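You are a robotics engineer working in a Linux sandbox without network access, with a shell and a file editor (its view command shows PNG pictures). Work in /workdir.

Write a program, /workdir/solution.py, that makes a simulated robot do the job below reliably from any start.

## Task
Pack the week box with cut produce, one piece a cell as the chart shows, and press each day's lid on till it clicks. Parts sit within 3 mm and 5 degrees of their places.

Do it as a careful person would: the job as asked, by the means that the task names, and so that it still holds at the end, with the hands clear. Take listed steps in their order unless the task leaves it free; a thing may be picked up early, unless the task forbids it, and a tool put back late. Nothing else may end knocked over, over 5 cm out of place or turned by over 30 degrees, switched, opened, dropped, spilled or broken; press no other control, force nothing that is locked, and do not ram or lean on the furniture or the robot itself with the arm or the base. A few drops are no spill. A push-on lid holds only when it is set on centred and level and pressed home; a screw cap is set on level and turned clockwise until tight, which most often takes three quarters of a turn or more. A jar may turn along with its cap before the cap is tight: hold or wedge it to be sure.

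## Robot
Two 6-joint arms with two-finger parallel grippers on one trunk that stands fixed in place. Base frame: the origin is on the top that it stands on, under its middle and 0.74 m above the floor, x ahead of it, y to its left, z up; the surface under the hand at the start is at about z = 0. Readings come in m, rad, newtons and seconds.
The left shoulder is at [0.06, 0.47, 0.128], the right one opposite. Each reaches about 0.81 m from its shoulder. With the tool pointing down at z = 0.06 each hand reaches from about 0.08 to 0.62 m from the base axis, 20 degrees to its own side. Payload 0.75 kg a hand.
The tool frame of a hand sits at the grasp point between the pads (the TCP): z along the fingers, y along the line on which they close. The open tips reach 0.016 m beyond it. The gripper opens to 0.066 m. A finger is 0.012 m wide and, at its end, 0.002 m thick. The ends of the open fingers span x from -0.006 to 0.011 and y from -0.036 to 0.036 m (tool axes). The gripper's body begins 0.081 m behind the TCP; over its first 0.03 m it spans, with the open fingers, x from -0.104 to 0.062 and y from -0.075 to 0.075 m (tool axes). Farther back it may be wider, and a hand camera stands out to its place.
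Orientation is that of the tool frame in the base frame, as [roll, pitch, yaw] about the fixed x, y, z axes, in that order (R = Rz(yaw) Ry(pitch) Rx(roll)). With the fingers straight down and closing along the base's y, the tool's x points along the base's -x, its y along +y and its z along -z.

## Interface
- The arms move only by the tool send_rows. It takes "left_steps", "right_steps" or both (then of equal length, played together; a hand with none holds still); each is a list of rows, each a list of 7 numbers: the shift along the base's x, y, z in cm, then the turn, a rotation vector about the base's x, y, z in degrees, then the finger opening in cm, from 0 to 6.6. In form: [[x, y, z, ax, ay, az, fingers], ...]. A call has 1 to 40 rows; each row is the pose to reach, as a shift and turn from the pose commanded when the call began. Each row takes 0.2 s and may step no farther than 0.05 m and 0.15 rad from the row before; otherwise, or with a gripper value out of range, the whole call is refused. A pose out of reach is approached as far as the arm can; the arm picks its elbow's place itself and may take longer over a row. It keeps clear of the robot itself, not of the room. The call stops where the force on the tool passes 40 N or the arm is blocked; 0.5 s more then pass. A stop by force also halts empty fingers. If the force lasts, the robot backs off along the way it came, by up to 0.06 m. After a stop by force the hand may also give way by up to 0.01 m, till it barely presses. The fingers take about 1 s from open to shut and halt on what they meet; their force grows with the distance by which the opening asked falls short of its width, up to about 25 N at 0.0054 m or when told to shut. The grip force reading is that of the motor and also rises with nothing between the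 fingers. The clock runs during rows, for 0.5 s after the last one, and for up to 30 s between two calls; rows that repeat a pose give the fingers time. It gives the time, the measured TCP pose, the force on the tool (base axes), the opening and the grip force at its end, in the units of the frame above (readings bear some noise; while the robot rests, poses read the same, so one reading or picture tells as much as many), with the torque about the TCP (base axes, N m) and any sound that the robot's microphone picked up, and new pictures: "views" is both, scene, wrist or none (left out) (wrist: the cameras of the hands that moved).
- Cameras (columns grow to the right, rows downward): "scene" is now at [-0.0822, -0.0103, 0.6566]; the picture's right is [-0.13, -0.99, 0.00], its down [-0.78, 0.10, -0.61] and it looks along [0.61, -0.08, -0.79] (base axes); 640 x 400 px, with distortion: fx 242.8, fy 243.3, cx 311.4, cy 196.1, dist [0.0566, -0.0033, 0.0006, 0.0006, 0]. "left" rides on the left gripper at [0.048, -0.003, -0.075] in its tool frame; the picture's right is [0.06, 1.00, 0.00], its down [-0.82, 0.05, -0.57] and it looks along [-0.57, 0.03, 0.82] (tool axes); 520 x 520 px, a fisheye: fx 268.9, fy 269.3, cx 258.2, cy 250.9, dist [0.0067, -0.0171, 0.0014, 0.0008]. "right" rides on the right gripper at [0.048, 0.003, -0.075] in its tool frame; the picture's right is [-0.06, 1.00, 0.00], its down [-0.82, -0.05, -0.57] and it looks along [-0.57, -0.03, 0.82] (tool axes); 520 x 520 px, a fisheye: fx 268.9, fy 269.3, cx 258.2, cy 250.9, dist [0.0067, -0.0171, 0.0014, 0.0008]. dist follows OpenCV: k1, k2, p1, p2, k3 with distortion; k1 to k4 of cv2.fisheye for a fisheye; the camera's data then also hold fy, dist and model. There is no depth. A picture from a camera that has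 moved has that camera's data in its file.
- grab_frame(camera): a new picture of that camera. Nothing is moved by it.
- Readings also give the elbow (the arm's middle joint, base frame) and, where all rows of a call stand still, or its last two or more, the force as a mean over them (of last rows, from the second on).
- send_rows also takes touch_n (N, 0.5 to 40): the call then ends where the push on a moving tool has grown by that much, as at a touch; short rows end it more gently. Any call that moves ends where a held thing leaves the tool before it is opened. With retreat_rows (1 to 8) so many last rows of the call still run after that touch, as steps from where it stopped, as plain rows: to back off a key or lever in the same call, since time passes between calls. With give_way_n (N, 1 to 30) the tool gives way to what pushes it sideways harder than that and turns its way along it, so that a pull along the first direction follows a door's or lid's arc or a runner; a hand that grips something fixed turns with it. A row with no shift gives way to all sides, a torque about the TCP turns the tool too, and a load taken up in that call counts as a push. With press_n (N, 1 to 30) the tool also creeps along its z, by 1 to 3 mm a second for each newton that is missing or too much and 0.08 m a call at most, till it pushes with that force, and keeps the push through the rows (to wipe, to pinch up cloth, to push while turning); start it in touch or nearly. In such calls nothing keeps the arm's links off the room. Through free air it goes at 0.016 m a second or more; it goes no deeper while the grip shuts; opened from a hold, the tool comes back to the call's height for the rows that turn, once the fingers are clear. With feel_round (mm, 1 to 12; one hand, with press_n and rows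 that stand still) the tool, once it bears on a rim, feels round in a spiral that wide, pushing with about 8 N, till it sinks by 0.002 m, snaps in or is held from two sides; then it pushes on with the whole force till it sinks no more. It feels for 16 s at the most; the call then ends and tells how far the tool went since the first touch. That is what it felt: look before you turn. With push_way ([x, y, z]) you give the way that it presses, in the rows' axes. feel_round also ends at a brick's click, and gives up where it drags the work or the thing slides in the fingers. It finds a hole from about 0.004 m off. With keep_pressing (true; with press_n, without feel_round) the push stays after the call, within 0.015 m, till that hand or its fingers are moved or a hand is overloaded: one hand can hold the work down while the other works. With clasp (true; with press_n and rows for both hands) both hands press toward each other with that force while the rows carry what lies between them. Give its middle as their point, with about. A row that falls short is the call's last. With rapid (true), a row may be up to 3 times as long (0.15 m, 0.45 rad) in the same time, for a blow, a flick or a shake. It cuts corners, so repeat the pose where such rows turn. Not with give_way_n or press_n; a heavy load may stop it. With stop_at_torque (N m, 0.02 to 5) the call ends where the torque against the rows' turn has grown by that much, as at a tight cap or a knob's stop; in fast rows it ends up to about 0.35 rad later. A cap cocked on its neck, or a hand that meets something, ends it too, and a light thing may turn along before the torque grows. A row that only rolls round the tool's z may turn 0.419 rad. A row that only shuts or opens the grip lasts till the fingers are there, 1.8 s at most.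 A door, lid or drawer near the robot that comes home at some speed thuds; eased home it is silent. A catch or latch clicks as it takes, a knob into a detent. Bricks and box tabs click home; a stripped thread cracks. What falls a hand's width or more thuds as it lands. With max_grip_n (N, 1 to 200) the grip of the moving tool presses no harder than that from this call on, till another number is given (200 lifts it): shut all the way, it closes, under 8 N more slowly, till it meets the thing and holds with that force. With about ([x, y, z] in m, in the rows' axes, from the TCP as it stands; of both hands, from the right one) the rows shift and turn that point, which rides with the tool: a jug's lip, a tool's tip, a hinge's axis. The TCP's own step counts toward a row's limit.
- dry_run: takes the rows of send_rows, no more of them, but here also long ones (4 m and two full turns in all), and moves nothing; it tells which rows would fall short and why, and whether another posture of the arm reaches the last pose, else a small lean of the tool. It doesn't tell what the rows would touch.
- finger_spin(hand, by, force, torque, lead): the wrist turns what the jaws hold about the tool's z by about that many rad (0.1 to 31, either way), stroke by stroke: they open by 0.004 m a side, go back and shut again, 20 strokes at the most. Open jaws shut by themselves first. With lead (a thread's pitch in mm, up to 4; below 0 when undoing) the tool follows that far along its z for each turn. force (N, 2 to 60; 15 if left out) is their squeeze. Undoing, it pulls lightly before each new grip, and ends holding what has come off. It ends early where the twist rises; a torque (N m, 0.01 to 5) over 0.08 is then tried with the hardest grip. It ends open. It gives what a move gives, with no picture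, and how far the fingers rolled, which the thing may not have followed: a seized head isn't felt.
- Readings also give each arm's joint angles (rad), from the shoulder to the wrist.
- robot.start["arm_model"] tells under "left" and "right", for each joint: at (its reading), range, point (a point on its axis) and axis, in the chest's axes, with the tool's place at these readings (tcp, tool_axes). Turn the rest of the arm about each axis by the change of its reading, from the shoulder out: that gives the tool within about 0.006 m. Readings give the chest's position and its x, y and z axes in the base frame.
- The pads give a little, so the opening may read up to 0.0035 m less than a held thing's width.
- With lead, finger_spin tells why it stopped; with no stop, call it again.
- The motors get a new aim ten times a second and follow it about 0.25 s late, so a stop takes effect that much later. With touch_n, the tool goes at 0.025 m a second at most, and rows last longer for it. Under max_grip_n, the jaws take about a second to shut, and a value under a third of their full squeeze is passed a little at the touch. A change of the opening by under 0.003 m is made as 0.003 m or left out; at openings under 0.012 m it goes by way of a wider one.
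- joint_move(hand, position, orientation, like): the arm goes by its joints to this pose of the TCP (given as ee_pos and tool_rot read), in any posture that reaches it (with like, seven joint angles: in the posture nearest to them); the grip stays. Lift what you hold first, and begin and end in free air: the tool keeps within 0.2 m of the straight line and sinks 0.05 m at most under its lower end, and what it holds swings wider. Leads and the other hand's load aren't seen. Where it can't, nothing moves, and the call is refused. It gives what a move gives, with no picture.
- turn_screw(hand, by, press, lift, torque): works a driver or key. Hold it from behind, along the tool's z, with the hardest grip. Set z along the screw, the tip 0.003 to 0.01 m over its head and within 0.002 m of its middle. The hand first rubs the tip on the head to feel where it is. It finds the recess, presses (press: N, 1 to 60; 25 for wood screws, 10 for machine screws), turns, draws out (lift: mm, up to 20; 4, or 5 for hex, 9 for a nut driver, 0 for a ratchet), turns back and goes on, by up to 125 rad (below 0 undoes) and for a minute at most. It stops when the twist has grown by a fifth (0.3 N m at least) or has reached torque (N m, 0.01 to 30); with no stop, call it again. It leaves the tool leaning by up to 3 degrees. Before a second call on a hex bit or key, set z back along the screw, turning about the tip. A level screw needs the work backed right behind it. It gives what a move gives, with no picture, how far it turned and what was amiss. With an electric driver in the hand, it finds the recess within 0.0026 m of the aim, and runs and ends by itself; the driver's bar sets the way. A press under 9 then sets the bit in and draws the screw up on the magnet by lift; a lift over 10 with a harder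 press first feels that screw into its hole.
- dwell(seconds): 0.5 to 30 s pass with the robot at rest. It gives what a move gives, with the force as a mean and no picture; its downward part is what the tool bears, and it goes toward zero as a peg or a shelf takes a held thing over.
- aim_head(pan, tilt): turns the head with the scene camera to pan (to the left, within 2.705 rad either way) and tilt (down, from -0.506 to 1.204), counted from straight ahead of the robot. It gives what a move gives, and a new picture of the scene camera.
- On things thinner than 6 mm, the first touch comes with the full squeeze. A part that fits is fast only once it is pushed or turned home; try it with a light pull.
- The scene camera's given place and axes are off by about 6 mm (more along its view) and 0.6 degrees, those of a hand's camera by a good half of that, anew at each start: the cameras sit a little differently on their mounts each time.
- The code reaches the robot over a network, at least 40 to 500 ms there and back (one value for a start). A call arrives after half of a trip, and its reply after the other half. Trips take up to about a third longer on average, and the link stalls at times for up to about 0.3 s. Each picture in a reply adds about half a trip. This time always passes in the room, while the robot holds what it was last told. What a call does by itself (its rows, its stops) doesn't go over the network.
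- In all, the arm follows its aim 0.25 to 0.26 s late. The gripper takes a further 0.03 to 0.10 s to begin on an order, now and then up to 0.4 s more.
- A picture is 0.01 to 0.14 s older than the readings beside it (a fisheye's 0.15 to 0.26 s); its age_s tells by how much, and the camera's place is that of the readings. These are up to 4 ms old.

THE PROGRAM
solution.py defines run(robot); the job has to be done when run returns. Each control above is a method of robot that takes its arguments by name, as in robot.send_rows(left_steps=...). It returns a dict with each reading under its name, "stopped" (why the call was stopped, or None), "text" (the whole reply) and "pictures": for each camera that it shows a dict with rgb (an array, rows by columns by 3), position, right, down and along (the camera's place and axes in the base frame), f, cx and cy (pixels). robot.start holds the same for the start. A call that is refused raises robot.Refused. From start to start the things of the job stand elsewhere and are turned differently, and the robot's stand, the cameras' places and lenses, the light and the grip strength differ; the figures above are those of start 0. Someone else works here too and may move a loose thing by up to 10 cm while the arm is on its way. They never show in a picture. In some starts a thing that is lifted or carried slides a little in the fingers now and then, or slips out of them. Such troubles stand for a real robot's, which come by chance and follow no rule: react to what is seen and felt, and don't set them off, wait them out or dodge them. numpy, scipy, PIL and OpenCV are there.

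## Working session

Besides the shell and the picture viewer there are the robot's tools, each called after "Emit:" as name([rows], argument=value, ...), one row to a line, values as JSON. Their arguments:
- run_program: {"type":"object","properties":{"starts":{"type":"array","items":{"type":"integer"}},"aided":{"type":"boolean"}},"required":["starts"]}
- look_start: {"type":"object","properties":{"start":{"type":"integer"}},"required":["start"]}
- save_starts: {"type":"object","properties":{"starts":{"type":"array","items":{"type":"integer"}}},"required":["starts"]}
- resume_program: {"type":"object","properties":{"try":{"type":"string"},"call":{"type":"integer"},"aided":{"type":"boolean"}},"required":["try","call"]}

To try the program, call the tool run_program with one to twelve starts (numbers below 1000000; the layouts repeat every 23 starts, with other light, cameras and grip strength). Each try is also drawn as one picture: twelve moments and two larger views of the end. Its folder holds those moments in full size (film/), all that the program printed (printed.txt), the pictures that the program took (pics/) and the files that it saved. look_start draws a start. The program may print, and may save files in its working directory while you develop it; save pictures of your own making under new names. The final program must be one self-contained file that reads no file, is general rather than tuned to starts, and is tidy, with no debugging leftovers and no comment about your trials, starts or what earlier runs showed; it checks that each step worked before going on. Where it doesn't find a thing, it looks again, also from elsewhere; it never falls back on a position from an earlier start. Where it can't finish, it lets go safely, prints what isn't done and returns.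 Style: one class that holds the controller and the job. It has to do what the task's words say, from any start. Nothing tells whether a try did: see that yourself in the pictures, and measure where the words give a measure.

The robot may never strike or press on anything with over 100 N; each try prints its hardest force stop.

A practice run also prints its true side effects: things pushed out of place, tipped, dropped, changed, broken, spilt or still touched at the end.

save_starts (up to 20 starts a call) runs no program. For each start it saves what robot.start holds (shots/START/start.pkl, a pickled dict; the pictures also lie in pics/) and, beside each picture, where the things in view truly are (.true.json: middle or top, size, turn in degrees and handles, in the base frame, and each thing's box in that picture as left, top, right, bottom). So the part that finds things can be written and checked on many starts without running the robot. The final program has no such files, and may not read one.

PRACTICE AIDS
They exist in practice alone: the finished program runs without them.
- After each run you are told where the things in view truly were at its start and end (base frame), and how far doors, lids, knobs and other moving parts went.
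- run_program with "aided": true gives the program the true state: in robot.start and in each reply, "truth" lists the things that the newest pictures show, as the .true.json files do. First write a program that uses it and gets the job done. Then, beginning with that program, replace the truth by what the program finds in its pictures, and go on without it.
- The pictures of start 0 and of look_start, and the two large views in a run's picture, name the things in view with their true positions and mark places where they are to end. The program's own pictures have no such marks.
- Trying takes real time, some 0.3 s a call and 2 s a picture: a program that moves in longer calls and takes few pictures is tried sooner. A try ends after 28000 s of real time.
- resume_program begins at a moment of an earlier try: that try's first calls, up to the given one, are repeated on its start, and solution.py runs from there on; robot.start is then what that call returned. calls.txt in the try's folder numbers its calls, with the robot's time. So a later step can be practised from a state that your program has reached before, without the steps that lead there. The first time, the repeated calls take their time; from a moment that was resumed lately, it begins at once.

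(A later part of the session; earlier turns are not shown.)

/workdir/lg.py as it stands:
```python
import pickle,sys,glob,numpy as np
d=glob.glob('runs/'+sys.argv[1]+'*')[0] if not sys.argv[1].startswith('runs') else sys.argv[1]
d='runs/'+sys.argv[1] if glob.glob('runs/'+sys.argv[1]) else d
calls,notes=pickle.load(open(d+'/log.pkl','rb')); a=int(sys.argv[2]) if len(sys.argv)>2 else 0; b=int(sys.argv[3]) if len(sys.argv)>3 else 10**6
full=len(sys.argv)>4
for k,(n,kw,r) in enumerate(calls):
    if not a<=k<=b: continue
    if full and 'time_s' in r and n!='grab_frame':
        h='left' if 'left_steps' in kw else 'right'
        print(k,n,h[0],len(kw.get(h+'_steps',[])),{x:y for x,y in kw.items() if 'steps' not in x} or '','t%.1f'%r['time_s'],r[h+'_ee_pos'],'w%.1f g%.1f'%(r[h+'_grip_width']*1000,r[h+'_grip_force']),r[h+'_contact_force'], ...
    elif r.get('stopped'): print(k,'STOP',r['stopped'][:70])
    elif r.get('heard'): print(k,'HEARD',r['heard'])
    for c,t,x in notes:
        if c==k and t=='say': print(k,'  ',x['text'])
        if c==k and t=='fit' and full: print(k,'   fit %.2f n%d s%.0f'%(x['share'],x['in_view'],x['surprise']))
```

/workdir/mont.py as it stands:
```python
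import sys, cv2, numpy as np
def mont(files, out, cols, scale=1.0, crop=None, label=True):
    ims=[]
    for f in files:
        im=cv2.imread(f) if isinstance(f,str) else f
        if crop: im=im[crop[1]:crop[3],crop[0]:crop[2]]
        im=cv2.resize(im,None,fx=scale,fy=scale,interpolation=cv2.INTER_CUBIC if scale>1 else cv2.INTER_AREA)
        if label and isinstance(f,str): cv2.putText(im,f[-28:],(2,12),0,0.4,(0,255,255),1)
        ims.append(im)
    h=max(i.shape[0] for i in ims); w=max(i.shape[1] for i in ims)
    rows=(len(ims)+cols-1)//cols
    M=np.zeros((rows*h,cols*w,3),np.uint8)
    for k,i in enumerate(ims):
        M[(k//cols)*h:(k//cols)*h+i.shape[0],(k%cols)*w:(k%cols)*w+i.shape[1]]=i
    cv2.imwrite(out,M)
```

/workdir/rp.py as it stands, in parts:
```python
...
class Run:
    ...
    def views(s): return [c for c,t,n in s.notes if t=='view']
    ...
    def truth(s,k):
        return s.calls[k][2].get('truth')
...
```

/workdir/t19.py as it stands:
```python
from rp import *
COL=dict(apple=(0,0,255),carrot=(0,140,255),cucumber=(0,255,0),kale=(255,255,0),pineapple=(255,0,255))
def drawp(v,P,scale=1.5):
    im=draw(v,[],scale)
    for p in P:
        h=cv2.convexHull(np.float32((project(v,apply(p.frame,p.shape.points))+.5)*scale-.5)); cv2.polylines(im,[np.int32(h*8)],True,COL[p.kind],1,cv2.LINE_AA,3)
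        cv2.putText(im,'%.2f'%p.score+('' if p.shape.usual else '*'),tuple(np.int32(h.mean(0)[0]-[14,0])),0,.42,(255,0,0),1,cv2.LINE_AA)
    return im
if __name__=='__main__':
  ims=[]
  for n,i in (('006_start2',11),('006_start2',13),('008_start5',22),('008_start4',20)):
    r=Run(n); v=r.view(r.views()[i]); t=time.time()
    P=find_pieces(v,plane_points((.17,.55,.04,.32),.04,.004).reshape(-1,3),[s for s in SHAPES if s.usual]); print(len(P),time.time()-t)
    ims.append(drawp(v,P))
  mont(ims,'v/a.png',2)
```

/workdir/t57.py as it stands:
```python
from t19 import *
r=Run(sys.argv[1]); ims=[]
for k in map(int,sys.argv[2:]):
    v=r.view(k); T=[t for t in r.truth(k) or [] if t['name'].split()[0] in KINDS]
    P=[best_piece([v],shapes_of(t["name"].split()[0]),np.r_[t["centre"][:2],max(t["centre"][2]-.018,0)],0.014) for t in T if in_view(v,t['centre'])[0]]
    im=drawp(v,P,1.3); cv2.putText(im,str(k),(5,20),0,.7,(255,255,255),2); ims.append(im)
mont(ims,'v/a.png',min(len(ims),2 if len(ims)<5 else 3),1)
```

Emit:
run_program(starts=[53,61,62], aided=true)

```text
start 53: the program ran to its end; ended at 1532 s after 655 calls; force stops 0; side effects: none; picture: runs/027_start53/film.png
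truly, at the start (base frame, m): week box middle [0.296, -0.159, 0.03], turned -95.0 degrees; kale floret middle [0.417, 0.23, 0.023], turned -89.0 degrees; cucumber round middle [0.352, 0.235, 0.024], turned -73.0 degrees; apple wedge middle [0.161, 0.25, 0.018], turned -72.0 degrees; carrot stub middle [0.289, 0.238, 0.019], turned -94.0 degrees; apple wedge middle [0.156, 0.177, 0.018], turned -113.0 degrees; pineapple cube middle [0.227, 0.242, 0.025], turned -94.0 degrees; pineapple cube middle [0.22, 0.171, 0.025], turned -70.0 degrees; kale floret middle [0.412, 0.159, 0.023], turned -95.0 degrees; cucumber round middle [0.348, 0.163, 0.024], turned -108.0 degrees; apple wedge middle [0.152, 0.106, 0.018], turned -113.0 degrees; carrot stub middle [0.283, 0.168, 0.019], turned -115.0 degrees; kale floret middle [0.406, 0.085, 0.023], turned -112.0 degrees; cucumber round middle [0.341, 0.091, 0.024], turned -74.0 degrees; pineapple cube middle [0.213, 0.103, 0.025], turned -109.0 degrees; carrot stub middle [0.279, 0.098, 0.019], turned -74.0 degrees
truly, at the end (base frame, m): week box middle [0.296, -0.16, 0.03], turned -95.0 degrees; kale floret middle [0.24, -0.222, 0.023], turned -150.0 degrees; cucumber round middle [0.355, -0.298, 0.024], turned -151.0 degrees; apple wedge middle [0.365, -0.228, 0.017], turned -135.0 degrees; carrot stub middle [0.234, -0.288, 0.019], turned -95.0 degrees; apple wedge middle [0.255, -0.021, 0.018], turned -56.0 degrees; pineapple cube middle [0.294, -0.294, 0.025], turned 71.0 degrees; pineapple cube middle [0.369, -0.167, 0.025], turned 160.0 degrees; kale floret middle [0.298, -0.154, 0.022], turned -149.0 degrees; cucumber round middle [0.249, -0.158, 0.018], turned -150.0 degrees; apple wedge middle [0.315, -0.093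, 0.017], turned -132.0 degrees; carrot stub middle [0.3, -0.228, 0.019], turned -95.0 degrees; kale floret middle [0.383, -0.026, 0.024], turned -58.0 degrees; cucumber round middle [0.317, -0.029, 0.024], turned -60.0 degrees; pineapple cube middle [0.253, -0.09, 0.025], turned 174.0 degrees; carrot stub middle [0.375, -0.098, 0.019], turned -94.0 degrees
15 0 1532.2 656

start 61: the program ran to its end; ended at 1328 s after 563 calls; force stops 0; side effects: none; picture: runs/027_start61/film.png
truly, at the start (base frame, m): week box middle [0.265, -0.146, 0.03], turned -85.0 degrees; kale floret middle [0.502, 0.256, 0.023], turned -88.0 degrees; cucumber round middle [0.437, 0.26, 0.024], turned -71.0 degrees; apple wedge middle [0.245, 0.269, 0.018], turned -70.0 degrees; carrot stub middle [0.374, 0.26, 0.019], turned -92.0 degrees; apple wedge middle [0.242, 0.196, 0.018], turned -111.0 degrees; pineapple cube middle [0.311, 0.263, 0.025], turned -92.0 degrees; pineapple cube middle [0.307, 0.192, 0.025], turned -69.0 degrees; kale floret middle [0.499, 0.185, 0.023], turned -94.0 degrees; cucumber round middle [0.435, 0.187, 0.024], turned -106.0 degrees; apple wedge middle [0.241, 0.124, 0.018], turned -111.0 degrees; carrot stub middle [0.37, 0.19, 0.019], turned -114.0 degrees; kale floret middle [0.495, 0.111, 0.023], turned -110.0 degrees; cucumber round middle [0.43, 0.115, 0.024], turned -73.0 degrees; pineapple cube middle [0.302, 0.123, 0.025], turned -108.0 degrees; carrot stub middle [0.367, 0.12, 0.019], turned -72.0 degrees
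truly, at the end (base frame, m): week box middle [0.265, -0.145, 0.03], turned -85.0 degrees; kale floret middle [0.276, -0.14, 0.023], turned -138.0 degrees; cucumber round middle [0.346, -0.27, 0.024], turned 173.0 degrees; apple wedge middle [0.27, -0.076, 0.018], turned -37.0 degrees; carrot stub middle [0.231, -0.28, 0.019], turned -176.0 degrees; apple wedge middle [0.342, -0.205, 0.017], turned -154.0 degrees; pineapple cube middle [0.284, -0.276, 0.025], turned 96.0 degrees; pineapple cube middle [0.339, -0.139, 0.025], turned 92.0 degrees; kale floret middle [0.324, -0.014, 0.021], turned -26.0 degrees; cucumber round middle [0.213, -0.15, 0.024], turned 156.0 degrees; apple wedge middle [0.204, -0.015, 0.029], turned -32.0 degrees; carrot stub middle [0.284, -0.208, 0.019], turned -175.0 degrees; kale floret middle [0.225, -0.218, 0.023], turned -96.0 degrees; cucumber round middle [0.264, -0.013, 0.024], turned -72.0 degrees; pineapple cube middle [0.212, -0.082, 0.025], turned 178.0 degrees; carrot stub middle [0.335, -0.073, 0.019], turned -85.0 degrees
15 0 1328.1 564

start 62: the program ran to its end; ended at 2058 s after 708 calls; force stops 0; side effects: none; picture: runs/027_start62/film.png
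truly, at the start (base frame, m): week box middle [0.306, -0.156, 0.03], turned -94.0 degrees; kale floret middle [0.457, 0.236, 0.023], turned -86.0 degrees; cucumber round middle [0.392, 0.238, 0.024], turned -70.0 degrees; apple wedge middle [0.2, 0.241, 0.018], turned -69.0 degrees; carrot stub middle [0.329, 0.237, 0.019], turned -90.0 degrees; apple wedge middle [0.199, 0.168, 0.018], turned -109.0 degrees; pineapple cube middle [0.266, 0.237, 0.025], turned -90.0 degrees; pineapple cube middle [0.264, 0.166, 0.025], turned -67.0 degrees; kale floret middle [0.456, 0.165, 0.023], turned -92.0 degrees; cucumber round middle [0.392, 0.166, 0.024], turned -104.0 degrees; apple wedge middle [0.2, 0.097, 0.018], turned -110.0 degrees; carrot stub middle [0.327, 0.167, 0.019], turned -112.0 degrees; kale floret middle [0.454, 0.091, 0.023], turned -109.0 degrees; cucumber round middle [0.39, 0.094, 0.024], turned -71.0 degrees; pineapple cube middle [0.261, 0.098, 0.025], turned -106.0 degrees; carrot stub middle [0.327, 0.096, 0.019], turned -71.0 degrees
truly, at the end (base frame, m): week box middle [0.306, -0.156, 0.03], turned -94.0 degrees; kale floret middle [0.318, -0.156, 0.023], turned -145.0 degrees; cucumber round middle [0.256, -0.156, 0.024], turned -75.0 degrees; apple wedge middle [0.319, -0.091, 0.018], turned -46.0 degrees; carrot stub middle [0.248, -0.282, 0.019], turned -93.0 degrees; apple wedge middle [0.265, -0.018, 0.018], turned -50.0 degrees; pineapple cube middle [0.309, -0.291, 0.025], turned 81.0 degrees; pineapple cube middle [0.378, -0.164, 0.025], turned 176.0 degrees; kale floret middle [0.241, -0.208, 0.021], turned -138.0 degrees; cucumber round middle [0.363, -0.293, 0.024], turned 156.0 degrees; apple wedge middle [0.215, 0.034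, 0.022], turned -14.0 degrees; carrot stub middle [0.312, -0.221, 0.019], turned -95.0 degrees; kale floret middle [0.387, -0.03, 0.023], turned -56.0 degrees; cucumber round middle [0.324, -0.024, 0.024], turned -47.0 degrees; pineapple cube middle [0.261, -0.086, 0.025], turned 175.0 degrees; carrot stub middle [0.384, -0.093, 0.019], turned -94.0 degrees
Giving up: not found: apple.
14 0 2057.7 709
```

```bash
cd /workdir && cat > an.py <<'E'
from rp import *
for d in sorted(glob.glob('runs/'+sys.argv[1]+'*')):
    R=Run(d); A=[(c,n) for c,t,n in R.notes if t=='anchor']; S=[n['text'] for c,t,n in R.notes if t=='say']
    print(d[5:],'anchors',len(A),'refused',sum(not n['done'] for c,n in A),'moved',[round(1000*np.linalg.norm(n['moved'][3:]),1) for c,n in A],'F',max(round(np.linalg.norm(n['force'])) for c,n in A),[n['stopped'] for c,n in A if n['stopped']])
    print('   picks',sum(s.startswith('pick') for s in S),'looks',sum(s.startswith('look') for s in S),'exams',sum(s.startswith('exam') for s in S))
    print('   '+' | '.join('%d %s'%(c,' '.join(n['text'].split())[:75]) for c,t,n in R.notes if t=='say' and n['text'].startswith(('exam','SETB','DROP')) and 'dropped' not in n['text']).replace('SETBACK','SB'))
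E
python3 an.py 027 | cut -c1-2600
```

```text
027_start53 anchors 20 refused 0 moved [np.float64(0.9), np.float64(0.0), np.float64(0.2), np.float64(0.1), np.float64(0.4), np.float64(0.1), np.float64(0.2), np.float64(0.1), np.float64(0.2), np.float64(0.5), np.float64(0.3), np.float64(0.5), np.float64(0.6), np.float64(0.5), np.float64(0.3), np.float64(0.8), np.float64(1.6), np.float64(1.9), np.float64(0.3), np.float64(0.3)] F 10 []
   picks 35 looks 34 exams 13
   45 DROP tray apple [0.16 0.109 0.079] | 55 exam apple 0 0.82 [0.141 0.115 0.004] > 0 0.79 z4 true 6 t59 | 65 SB the fingers didn't get down round the apple | 74 exam apple 0 0.83 [0.142 0.115 0.004] > 0 0.75 z4 true 6 t59 | 83 SB the fingers didn't get down round the apple | 92 exam apple 0 0.77 [0.141 0.114 0.004] > 0 0.75 z4 true 6 t59 | 134 DROP table kale [0.339 0.037 0.093] | 144 exam kale 7 0.78 [0.351 0.025 0. ] > 7 0.72 z7 true 8 t54 | 185 DROP tray apple [0.161 0.266 0.081] | 195 exam apple 0 0.79 [0.153 0.255 0.004] > 0 0.67 z4 true 7 t59 | 206 SB the fingers didn't get down round the apple | 215 exam apple 0 0.79 [0.154 0.254 0.004] > 0 0.66 z4 true 8 t59 | 225 SB the fingers didn't get down round the apple | 235 exam apple 0 0.82 [0.142 0.112 0.004] > 0 0.80 z4 true 6 t59 | 246 SB stopped in row 3 (right hand): the held thing left the tool | 257 exam apple 0 0.72 [0.139 0.115 0.004] > 0 0.75 z4 true 8 t59 | 271 DROP table apple [0.24 0.046 0.086] | 281 exam apple 0 0.61 [0.254 0.036 0.004] > 0 0.50 z14 true 10 t79 | 342 DROP tray cucumber [0.148 0.066 0.093] | 353 exam cucumber 5 0.71 [0.17 0.117 0.004] > 6 0.55 z4 true 6 t95 | 362 DROP table cucumber [0.329 0.037 0.105] | 372 exam cucumber 6 0.66 [0.33 0.028 0. ] > 6 0.59 z7 true 8 t87 | 380 DROP table cucumber [0.197 0.05 0.09 ] | 390 exam cucumber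 5 0.74 [0.187 0.022 0. ] > 5 0.81 z0 true 6 t164 | 545 exam apple 0 0.50 [0.255 0.038 0.014] > 0 0.56 z14 true 8 t74
027_start61 anchors 13 refused 0 moved [np.float64(0.5), np.float64(0.1), np.float64(0.3), np.float64(0.4), np.float64(0.9), np.float64(0.0), np.float64(0.1), np.float64(0.3), np.float64(0.3), np.float64(0.5), np.float64(0.6), np.float64(0.9), np.float64(0.1)] F 9 []
   picks 31 looks 31 exams 9
   62 DROP tray cucumber [0.428 0.116 0.093] | 72 exam cucumber 5 0.90 [0.425 0.111 0.004] > 5 0.83 z4 true 1 t0 | 80 DROP tray cucumber [0.425 0.109 0.095] | 89 exam cucumber 5 0.81 [0.406 0.105 0.004] > 5 0.81 z4 true 0 t0 | 97 SB stopped in row 6 (left hand): the held thing left the tool | 107 exam cucumber 5 0.86 [0.4 0.102 0.004] > 5 0.83 z4 true 1 t0 | 133 DROP table kale [0.262 0.051 0.089] | 143 exam kale 7 0.77 [0.264 0.05 0. ] > 7 0.76 z0 true 0 t0 | 152 DROP tray kale [0.495 0.186 0.09 ] | 162 exam kale 7 0.79 [0.488 0.185 0.004] > 7 0.78 z4 true 3 t45 | 189 SB stopped in row 8 (left hand): the held thing left the tool | 198 exam cucumber 5 0.66 [0.291 0.131 0.004] > 9 0.60 z4 true 3 t94 | 206 DROP tray pineapple [0.282 0.136 0.097] | 215 exam cucumber 5 0.65 [0.29 0.138 0.004] > 9 0.62 z4 true 2 t94 | 241 DROP tray apple [0.24 0.18 0.079] | 251 exam cucumber 5 0.61 [0.27 0.175 0.004] > 2 0.42 z4 true 2 t166 | 279 DROP tray carrot [0.362 0.134 0.085] | 289 exam carrot 3 0.80 [0.359 0.132 0.004] > 3 0.74 z4 true 2 t14 | 461 SB stopped in row 19 (right hand): the held thing left the tool
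027_start62 anchors 5 refused 0 moved [np.float64(0.4), np.float64(0.1), np.float64(0.3), np.float64(1.4), np.float64(2.0)] F 14 []
   picks 28 looks 28 exams 11
   45 DROP table apple [0.203 0.05 0.078] | 119 DROP tray pineapple [0.253 0.101 0.102] | 128 exam pineapple 8 0.84 [0.255 0.093 0.004] > 8 0.83 z4 true 3 t0 | 134 exam apple 0 0.60 [0.4 0.163 0.004] > 5 0.74 z4 true 3 t0 | 206 DROP table cucumber [0.328 0.039 0.098] | 215 exam cucumber 5 0.74 [0.329 0.023 0.004] > 5 0.57 z21 true 5 t20 | 236 DROP tray cucumber [ 0.283 -0.051 0.099] | 249 exam cucumber 5 0.65 [ 0.272 -0.053 0.04 ] > 5 0.79 z61 true 5 t0 | 264 DROP tray cucumber [ 0.272 -0.053 0.11 ] | 273 exam cucumber 6 0.64 [ 0.264 -0.023 0.04 ] > 6 0.61 z26 true 3 t91 | 301 DROP table cucumber [ 0.158 -0.009 0.092] | 311 exam pineapple 8 0.69 [ 0.154 -0.011 0. ] > 5 0.70 z0 true 5 t0 | 343 DROP table kale [0.311 0.042 0.089] | 353 exam kale 7 0.76 [0.319 0.028 0.004] > 7 0.73 z7 true 5 t43 | 591 exam apple 0 0.53 [ 0.258 -0.168 0.04 ] > None | 615 exam apple 0 0.50 [ 0.321 -0.04 0.04 ] > None | 633 exam apple 0 0.50 [ 0.307 -0.014 0.04 ] > None | 662 exam apple 0 0.49 [0.211 0.033 0. ] > None
```

```bash
cd /workdir && sed -i "s/round(1000\*np.linalg.norm(n\['moved'\]\[3:\]),1) for c,n in A\]/float(round(1000*np.linalg.norm(n['moved'][3:]),1)) for c,n in A][-1:]/" an.py; python3 lg.py 027_start61 448 466 | cut -c1-110; python3 lg.py 027_start61 178 189 | cut -c1-110;  python3 t57.py 027_start62 49 51 53 658 660 662; python3 - <<'E'
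from rp import *
R=Run('027_start62'); print([t for t in R.truth(660) if t['name'].startswith('apple')]); print([k for k in R.views() if 45<k<60])
E
```

```text
448 STOP stopped in row 4 (left hand): the force on the tool changed by as much
454    look right apple *2 0.68 off 3 true 2 t166
454    pick right apple [0.245 0.118 0.012] h90 t18 c1.3
456    presence apple 0.72
459    held 40.9 hang 4.5
460 STOP stopped in row 19 (right hand): the held thing left the tool; the comm
461    SETBACK stopped in row 19 (right hand): the held thing left the tool
178    cell (0, 2)
182    look left pineapple  0.82 off 6 true 0 t0
182    pick left pineapple [0.307 0.121 0.026] h-15 t6 c0.6
185    presence pineapple 0.79
188 STOP stopped in row 8 (left hand): the held thing left the tool; the comman
189    SETBACK stopped in row 8 (left hand): the held thing left the tool
[{'name': 'apple wedge', 'centre': [0.319, -0.091, 0.018], 'size': [0.053, 0.041, 0.028], 'yaw': -46.0, 'tilt': 0, 'foot_top_z': [0.004, 0.032]}, {'name': 'apple wedge', 'centre': [0.265, -0.018, 0.018], 'size': [0.053, 0.041, 0.028], 'yaw': -50.0, 'tilt': 0, 'foot_top_z': [0.004, 0.032]}, {'name': 'apple wedge', 'centre': [0.215, 0.034, 0.022], 'size': [0.053, 0.041, 0.028], 'yaw': -14.0, 'tilt': 96, 'foot_top_z': [-0.012, 0.057]}]
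[49, 51, 53, 56, 59]
```

```bash
cd /workdir && python3 -c "
import cv2; im=cv2.imread('v/a.png'); cv2.imwrite('v/a.png',cv2.resize(im,None,fx=.7,fy=.7,interpolation=cv2.INTER_AREA))"; python3 lg.py 027_start61 459 470 f | cut -c1-130
```

```text
459 send_rows r 9  t1076.5 [0.2436, 0.0999, 0.0971] w40.9 g14.6 [2.9, 7.2, -0.1]  
459    held 40.9 hang 4.5
460 send_rows r 20  t1081.2 [0.3423, -0.2019, 0.1035] w21.0 g0.0 [0.9, 1.1, 1.2] stopped in row 19 (right hand): the held thing le
461 joint_move r 0 {'hand': 'right', 'position': [0.3459284660563066, -0.19878601808399166, 0.11166758635639043], 'like': [0.737, 
461    SETBACK stopped in row 19 (right hand): the held thing left the tool
462 send_rows r 5  t1084.3 [0.3418, -0.2017, 0.1044] w9.0 g0.1 [0.3, 0.9, 1.8]  
463 send_rows r 5  t1085.9 [0.3409, -0.2026, 0.1186] w9.0 g0.0 [-0.2, 0.4, 0.1]  
464 send_rows r 7  t1088.0 [0.3456, -0.1981, 0.1741] w65.7 g0.1 [0.4, -0.3, -1.5]  
465    fit 0.92 n631 s2
466 send_rows r 12  t1093.5 [0.2444, -0.4207, 0.2491] w65.7 g0.0 [-1.0, -0.1, 0.3]  
467 send_rows l 23  t1098.7 [0.3726, 0.2572, 0.1007] w65.9 g0.2 [-2.3, 2.1, -2.8]  
468    fit 0.80 n1056 s2
468    look left carrot  0.56 off 2 true 1 t0
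468    pick left carrot [0.375 0.26  0.012] h-90 t0 c0.4
469 send_rows l 6  t1102.1 [0.3765, 0.2563, 0.0618] w47.0 g0.0 [0.4, 0.4, -1.1]  
470 send_rows l 4  t1103.5 [0.3749, 0.2575, 0.0618] w47.0 g0.1 [-6.1, 3.8, -1.9]  
```

View /workdir/v/a.png

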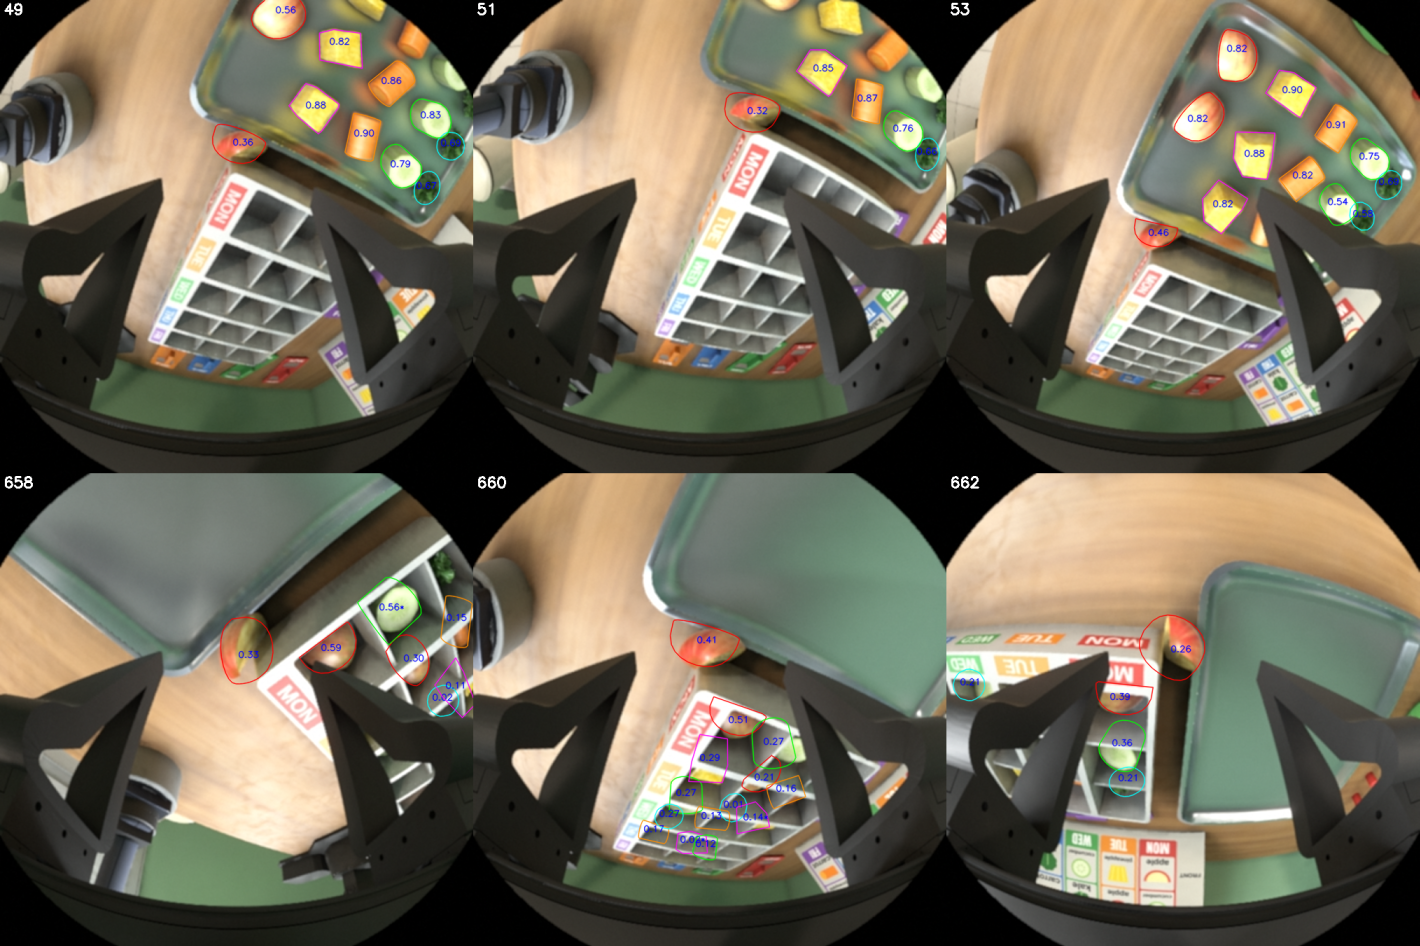

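```bash
cd /workdir; ls; wc -l src/*; cat build.py; cat e8.py; cat ck.py
```

```text
an.py
base_explore.py
bayes.npy
bm.sh
bm_band_0.pkl
bm_band_1.pkl
bm_bayes_0.pkl
bm_bayes_1.pkl
bm_new_0.pkl
bm_new_1.pkl
bm_old_0.pkl
bm_old_1.pkl
build.py
cam.py
ck.py
col0.pkl
col1.pkl
colX.npy
dbg.py
ds.py
e1.py
e10.py
e11.py
e12.py
e2.py
e3.py
e4.py
e5.py
e6.py
e7.py
e8.py
e9.py
ed.py
fit0.py
kin.py
lg.py
lq.sh
m_band.py
m_bayes.py
mont.py
p1.py
p2.py
p3.py
p4.py
pics
res1.pkl
rp.py
runs
shots
solution.py
src
src_v1
src_v2
start0
t1.py
t10.py
t11.py
t12.py
t13.py
t14.py
t15.py
t16.py
t17.py
t18.py
t19.py
t2.py
t20.py
t21.py
t22.py
t23.py
t24.py
t24b.py
t25.py
t26.py
t26b.py
t27.py
t28.py
t29.py
t3.py
t30.py
t31.py
t32.py
t33.py
t34.py
t35.py
t4.py
t40.py
t41.py
t42.py
t43.py
t44.py
t45.py
t46.py
t47.py
t48.py
t49.py
t5.py
t50.py
t51.py
t52.py
t53.py
t54.py
t55.py
t56.py
t57.py
t58.py
t59.py
t6.py
t60.py
t61.py
t62.py
t63.py
t64.py
t65.py
t66.py
t67.py
t68.py
t69.py
t7.py
t70.py
t71.py
t72.py
t73.py
t8.py
t9.py
v
  415 src/a_head.py
   43 src/b_consts.py
  178 src/b_pieces.py
  134 src/b_things.py
  296 src/c_robot.py
   46 src/d_box.py
  211 src/e_look.py
  129 src/f_plan.py
  143 src/g_pack.py
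  216 src/h_lids.py
    4 src/z_run.py
 1815 total
import sys,glob
parts=sorted(glob.glob('src/[a-y]_*.py'))
text=''.join(open(p).read() for p in parts)
if len(sys.argv)>1: text+=open('dbg.py').read()+open(sys.argv[1]).read()
else: text+=open('src/z_run.py').read()
open('solution.py','w').write(text)
compile(text,'solution.py','exec')
def run(robot):
    def body(j):
        j.run(); j.robot.grab_frame(camera='scene')
    debug_run(robot,body)
from rp import *
CH=[['apple','cucumber','kale'],['pineapple','apple','carrot'],['cucumber','kale','pineapple'],['kale','carrot','apple'],['carrot','pineapple','cucumber']]
for d in sorted(glob.glob('runs/'+sys.argv[1]+'*')):
    calls,notes=pickle.load(open(d+'/log.pkl','rb'))
    cells={}; lids={}; box=None
    for n,kw,r in calls:
        T=r.get('truth') or []
        b=true_box(T)
        if b is None: continue
        box=b
        for t in T:
            p=apply(inverse(box),t['centre']); kind=t['name'].split()[0]
            if kind in KINDS and inside(p,(-.092,.092,-.166,.166)) and p[2]<.045:
                cells[int(round(2-p[1]/DAY_PITCH)),int(round(p[0]/ROW_PITCH+1))]=(kind,t['foot_top_z'][1])
            if 'lid' in t['name']:
                day=[x.lower() for x in DAYS].index(kind); lids[day]=(round(1000*np.hypot(p[0],p[1]-day_y(day)),1),round(1000*p[2]),t.get('tilt'))
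    bad=[(c,cells.get(c)) for c in np.ndindex(5,3) if cells.get(c,[0])[0]!=CH[c[0]][c[1]]]
    high=[(c,v) for c,v in cells.items() if v[1]>.052]
    say=[(c,n['text']) for c,t,n in notes if t=='say']
    pres=[float(s.split()[-1]) for c,s in say if s.startswith('presence')]
    last=[r['time_s'] for n,kw,r in calls if 'time_s' in r][-1]
    print(d[5:],'t%.0f'%last,'calls',len(calls),'picks',len(pres),'minpres',sorted(pres)[:2],'bad',bad,'high',high,'lids',len(lids),[v for v in lids.values() if v[0]>2.5 or v[1]!=69],'snaps',sum('snap' in str(r.get('heard')) for n,kw,r in calls))
    for c,s in say:
        if 'SETBACK' in s: print('     ',c,s[8:120])
```

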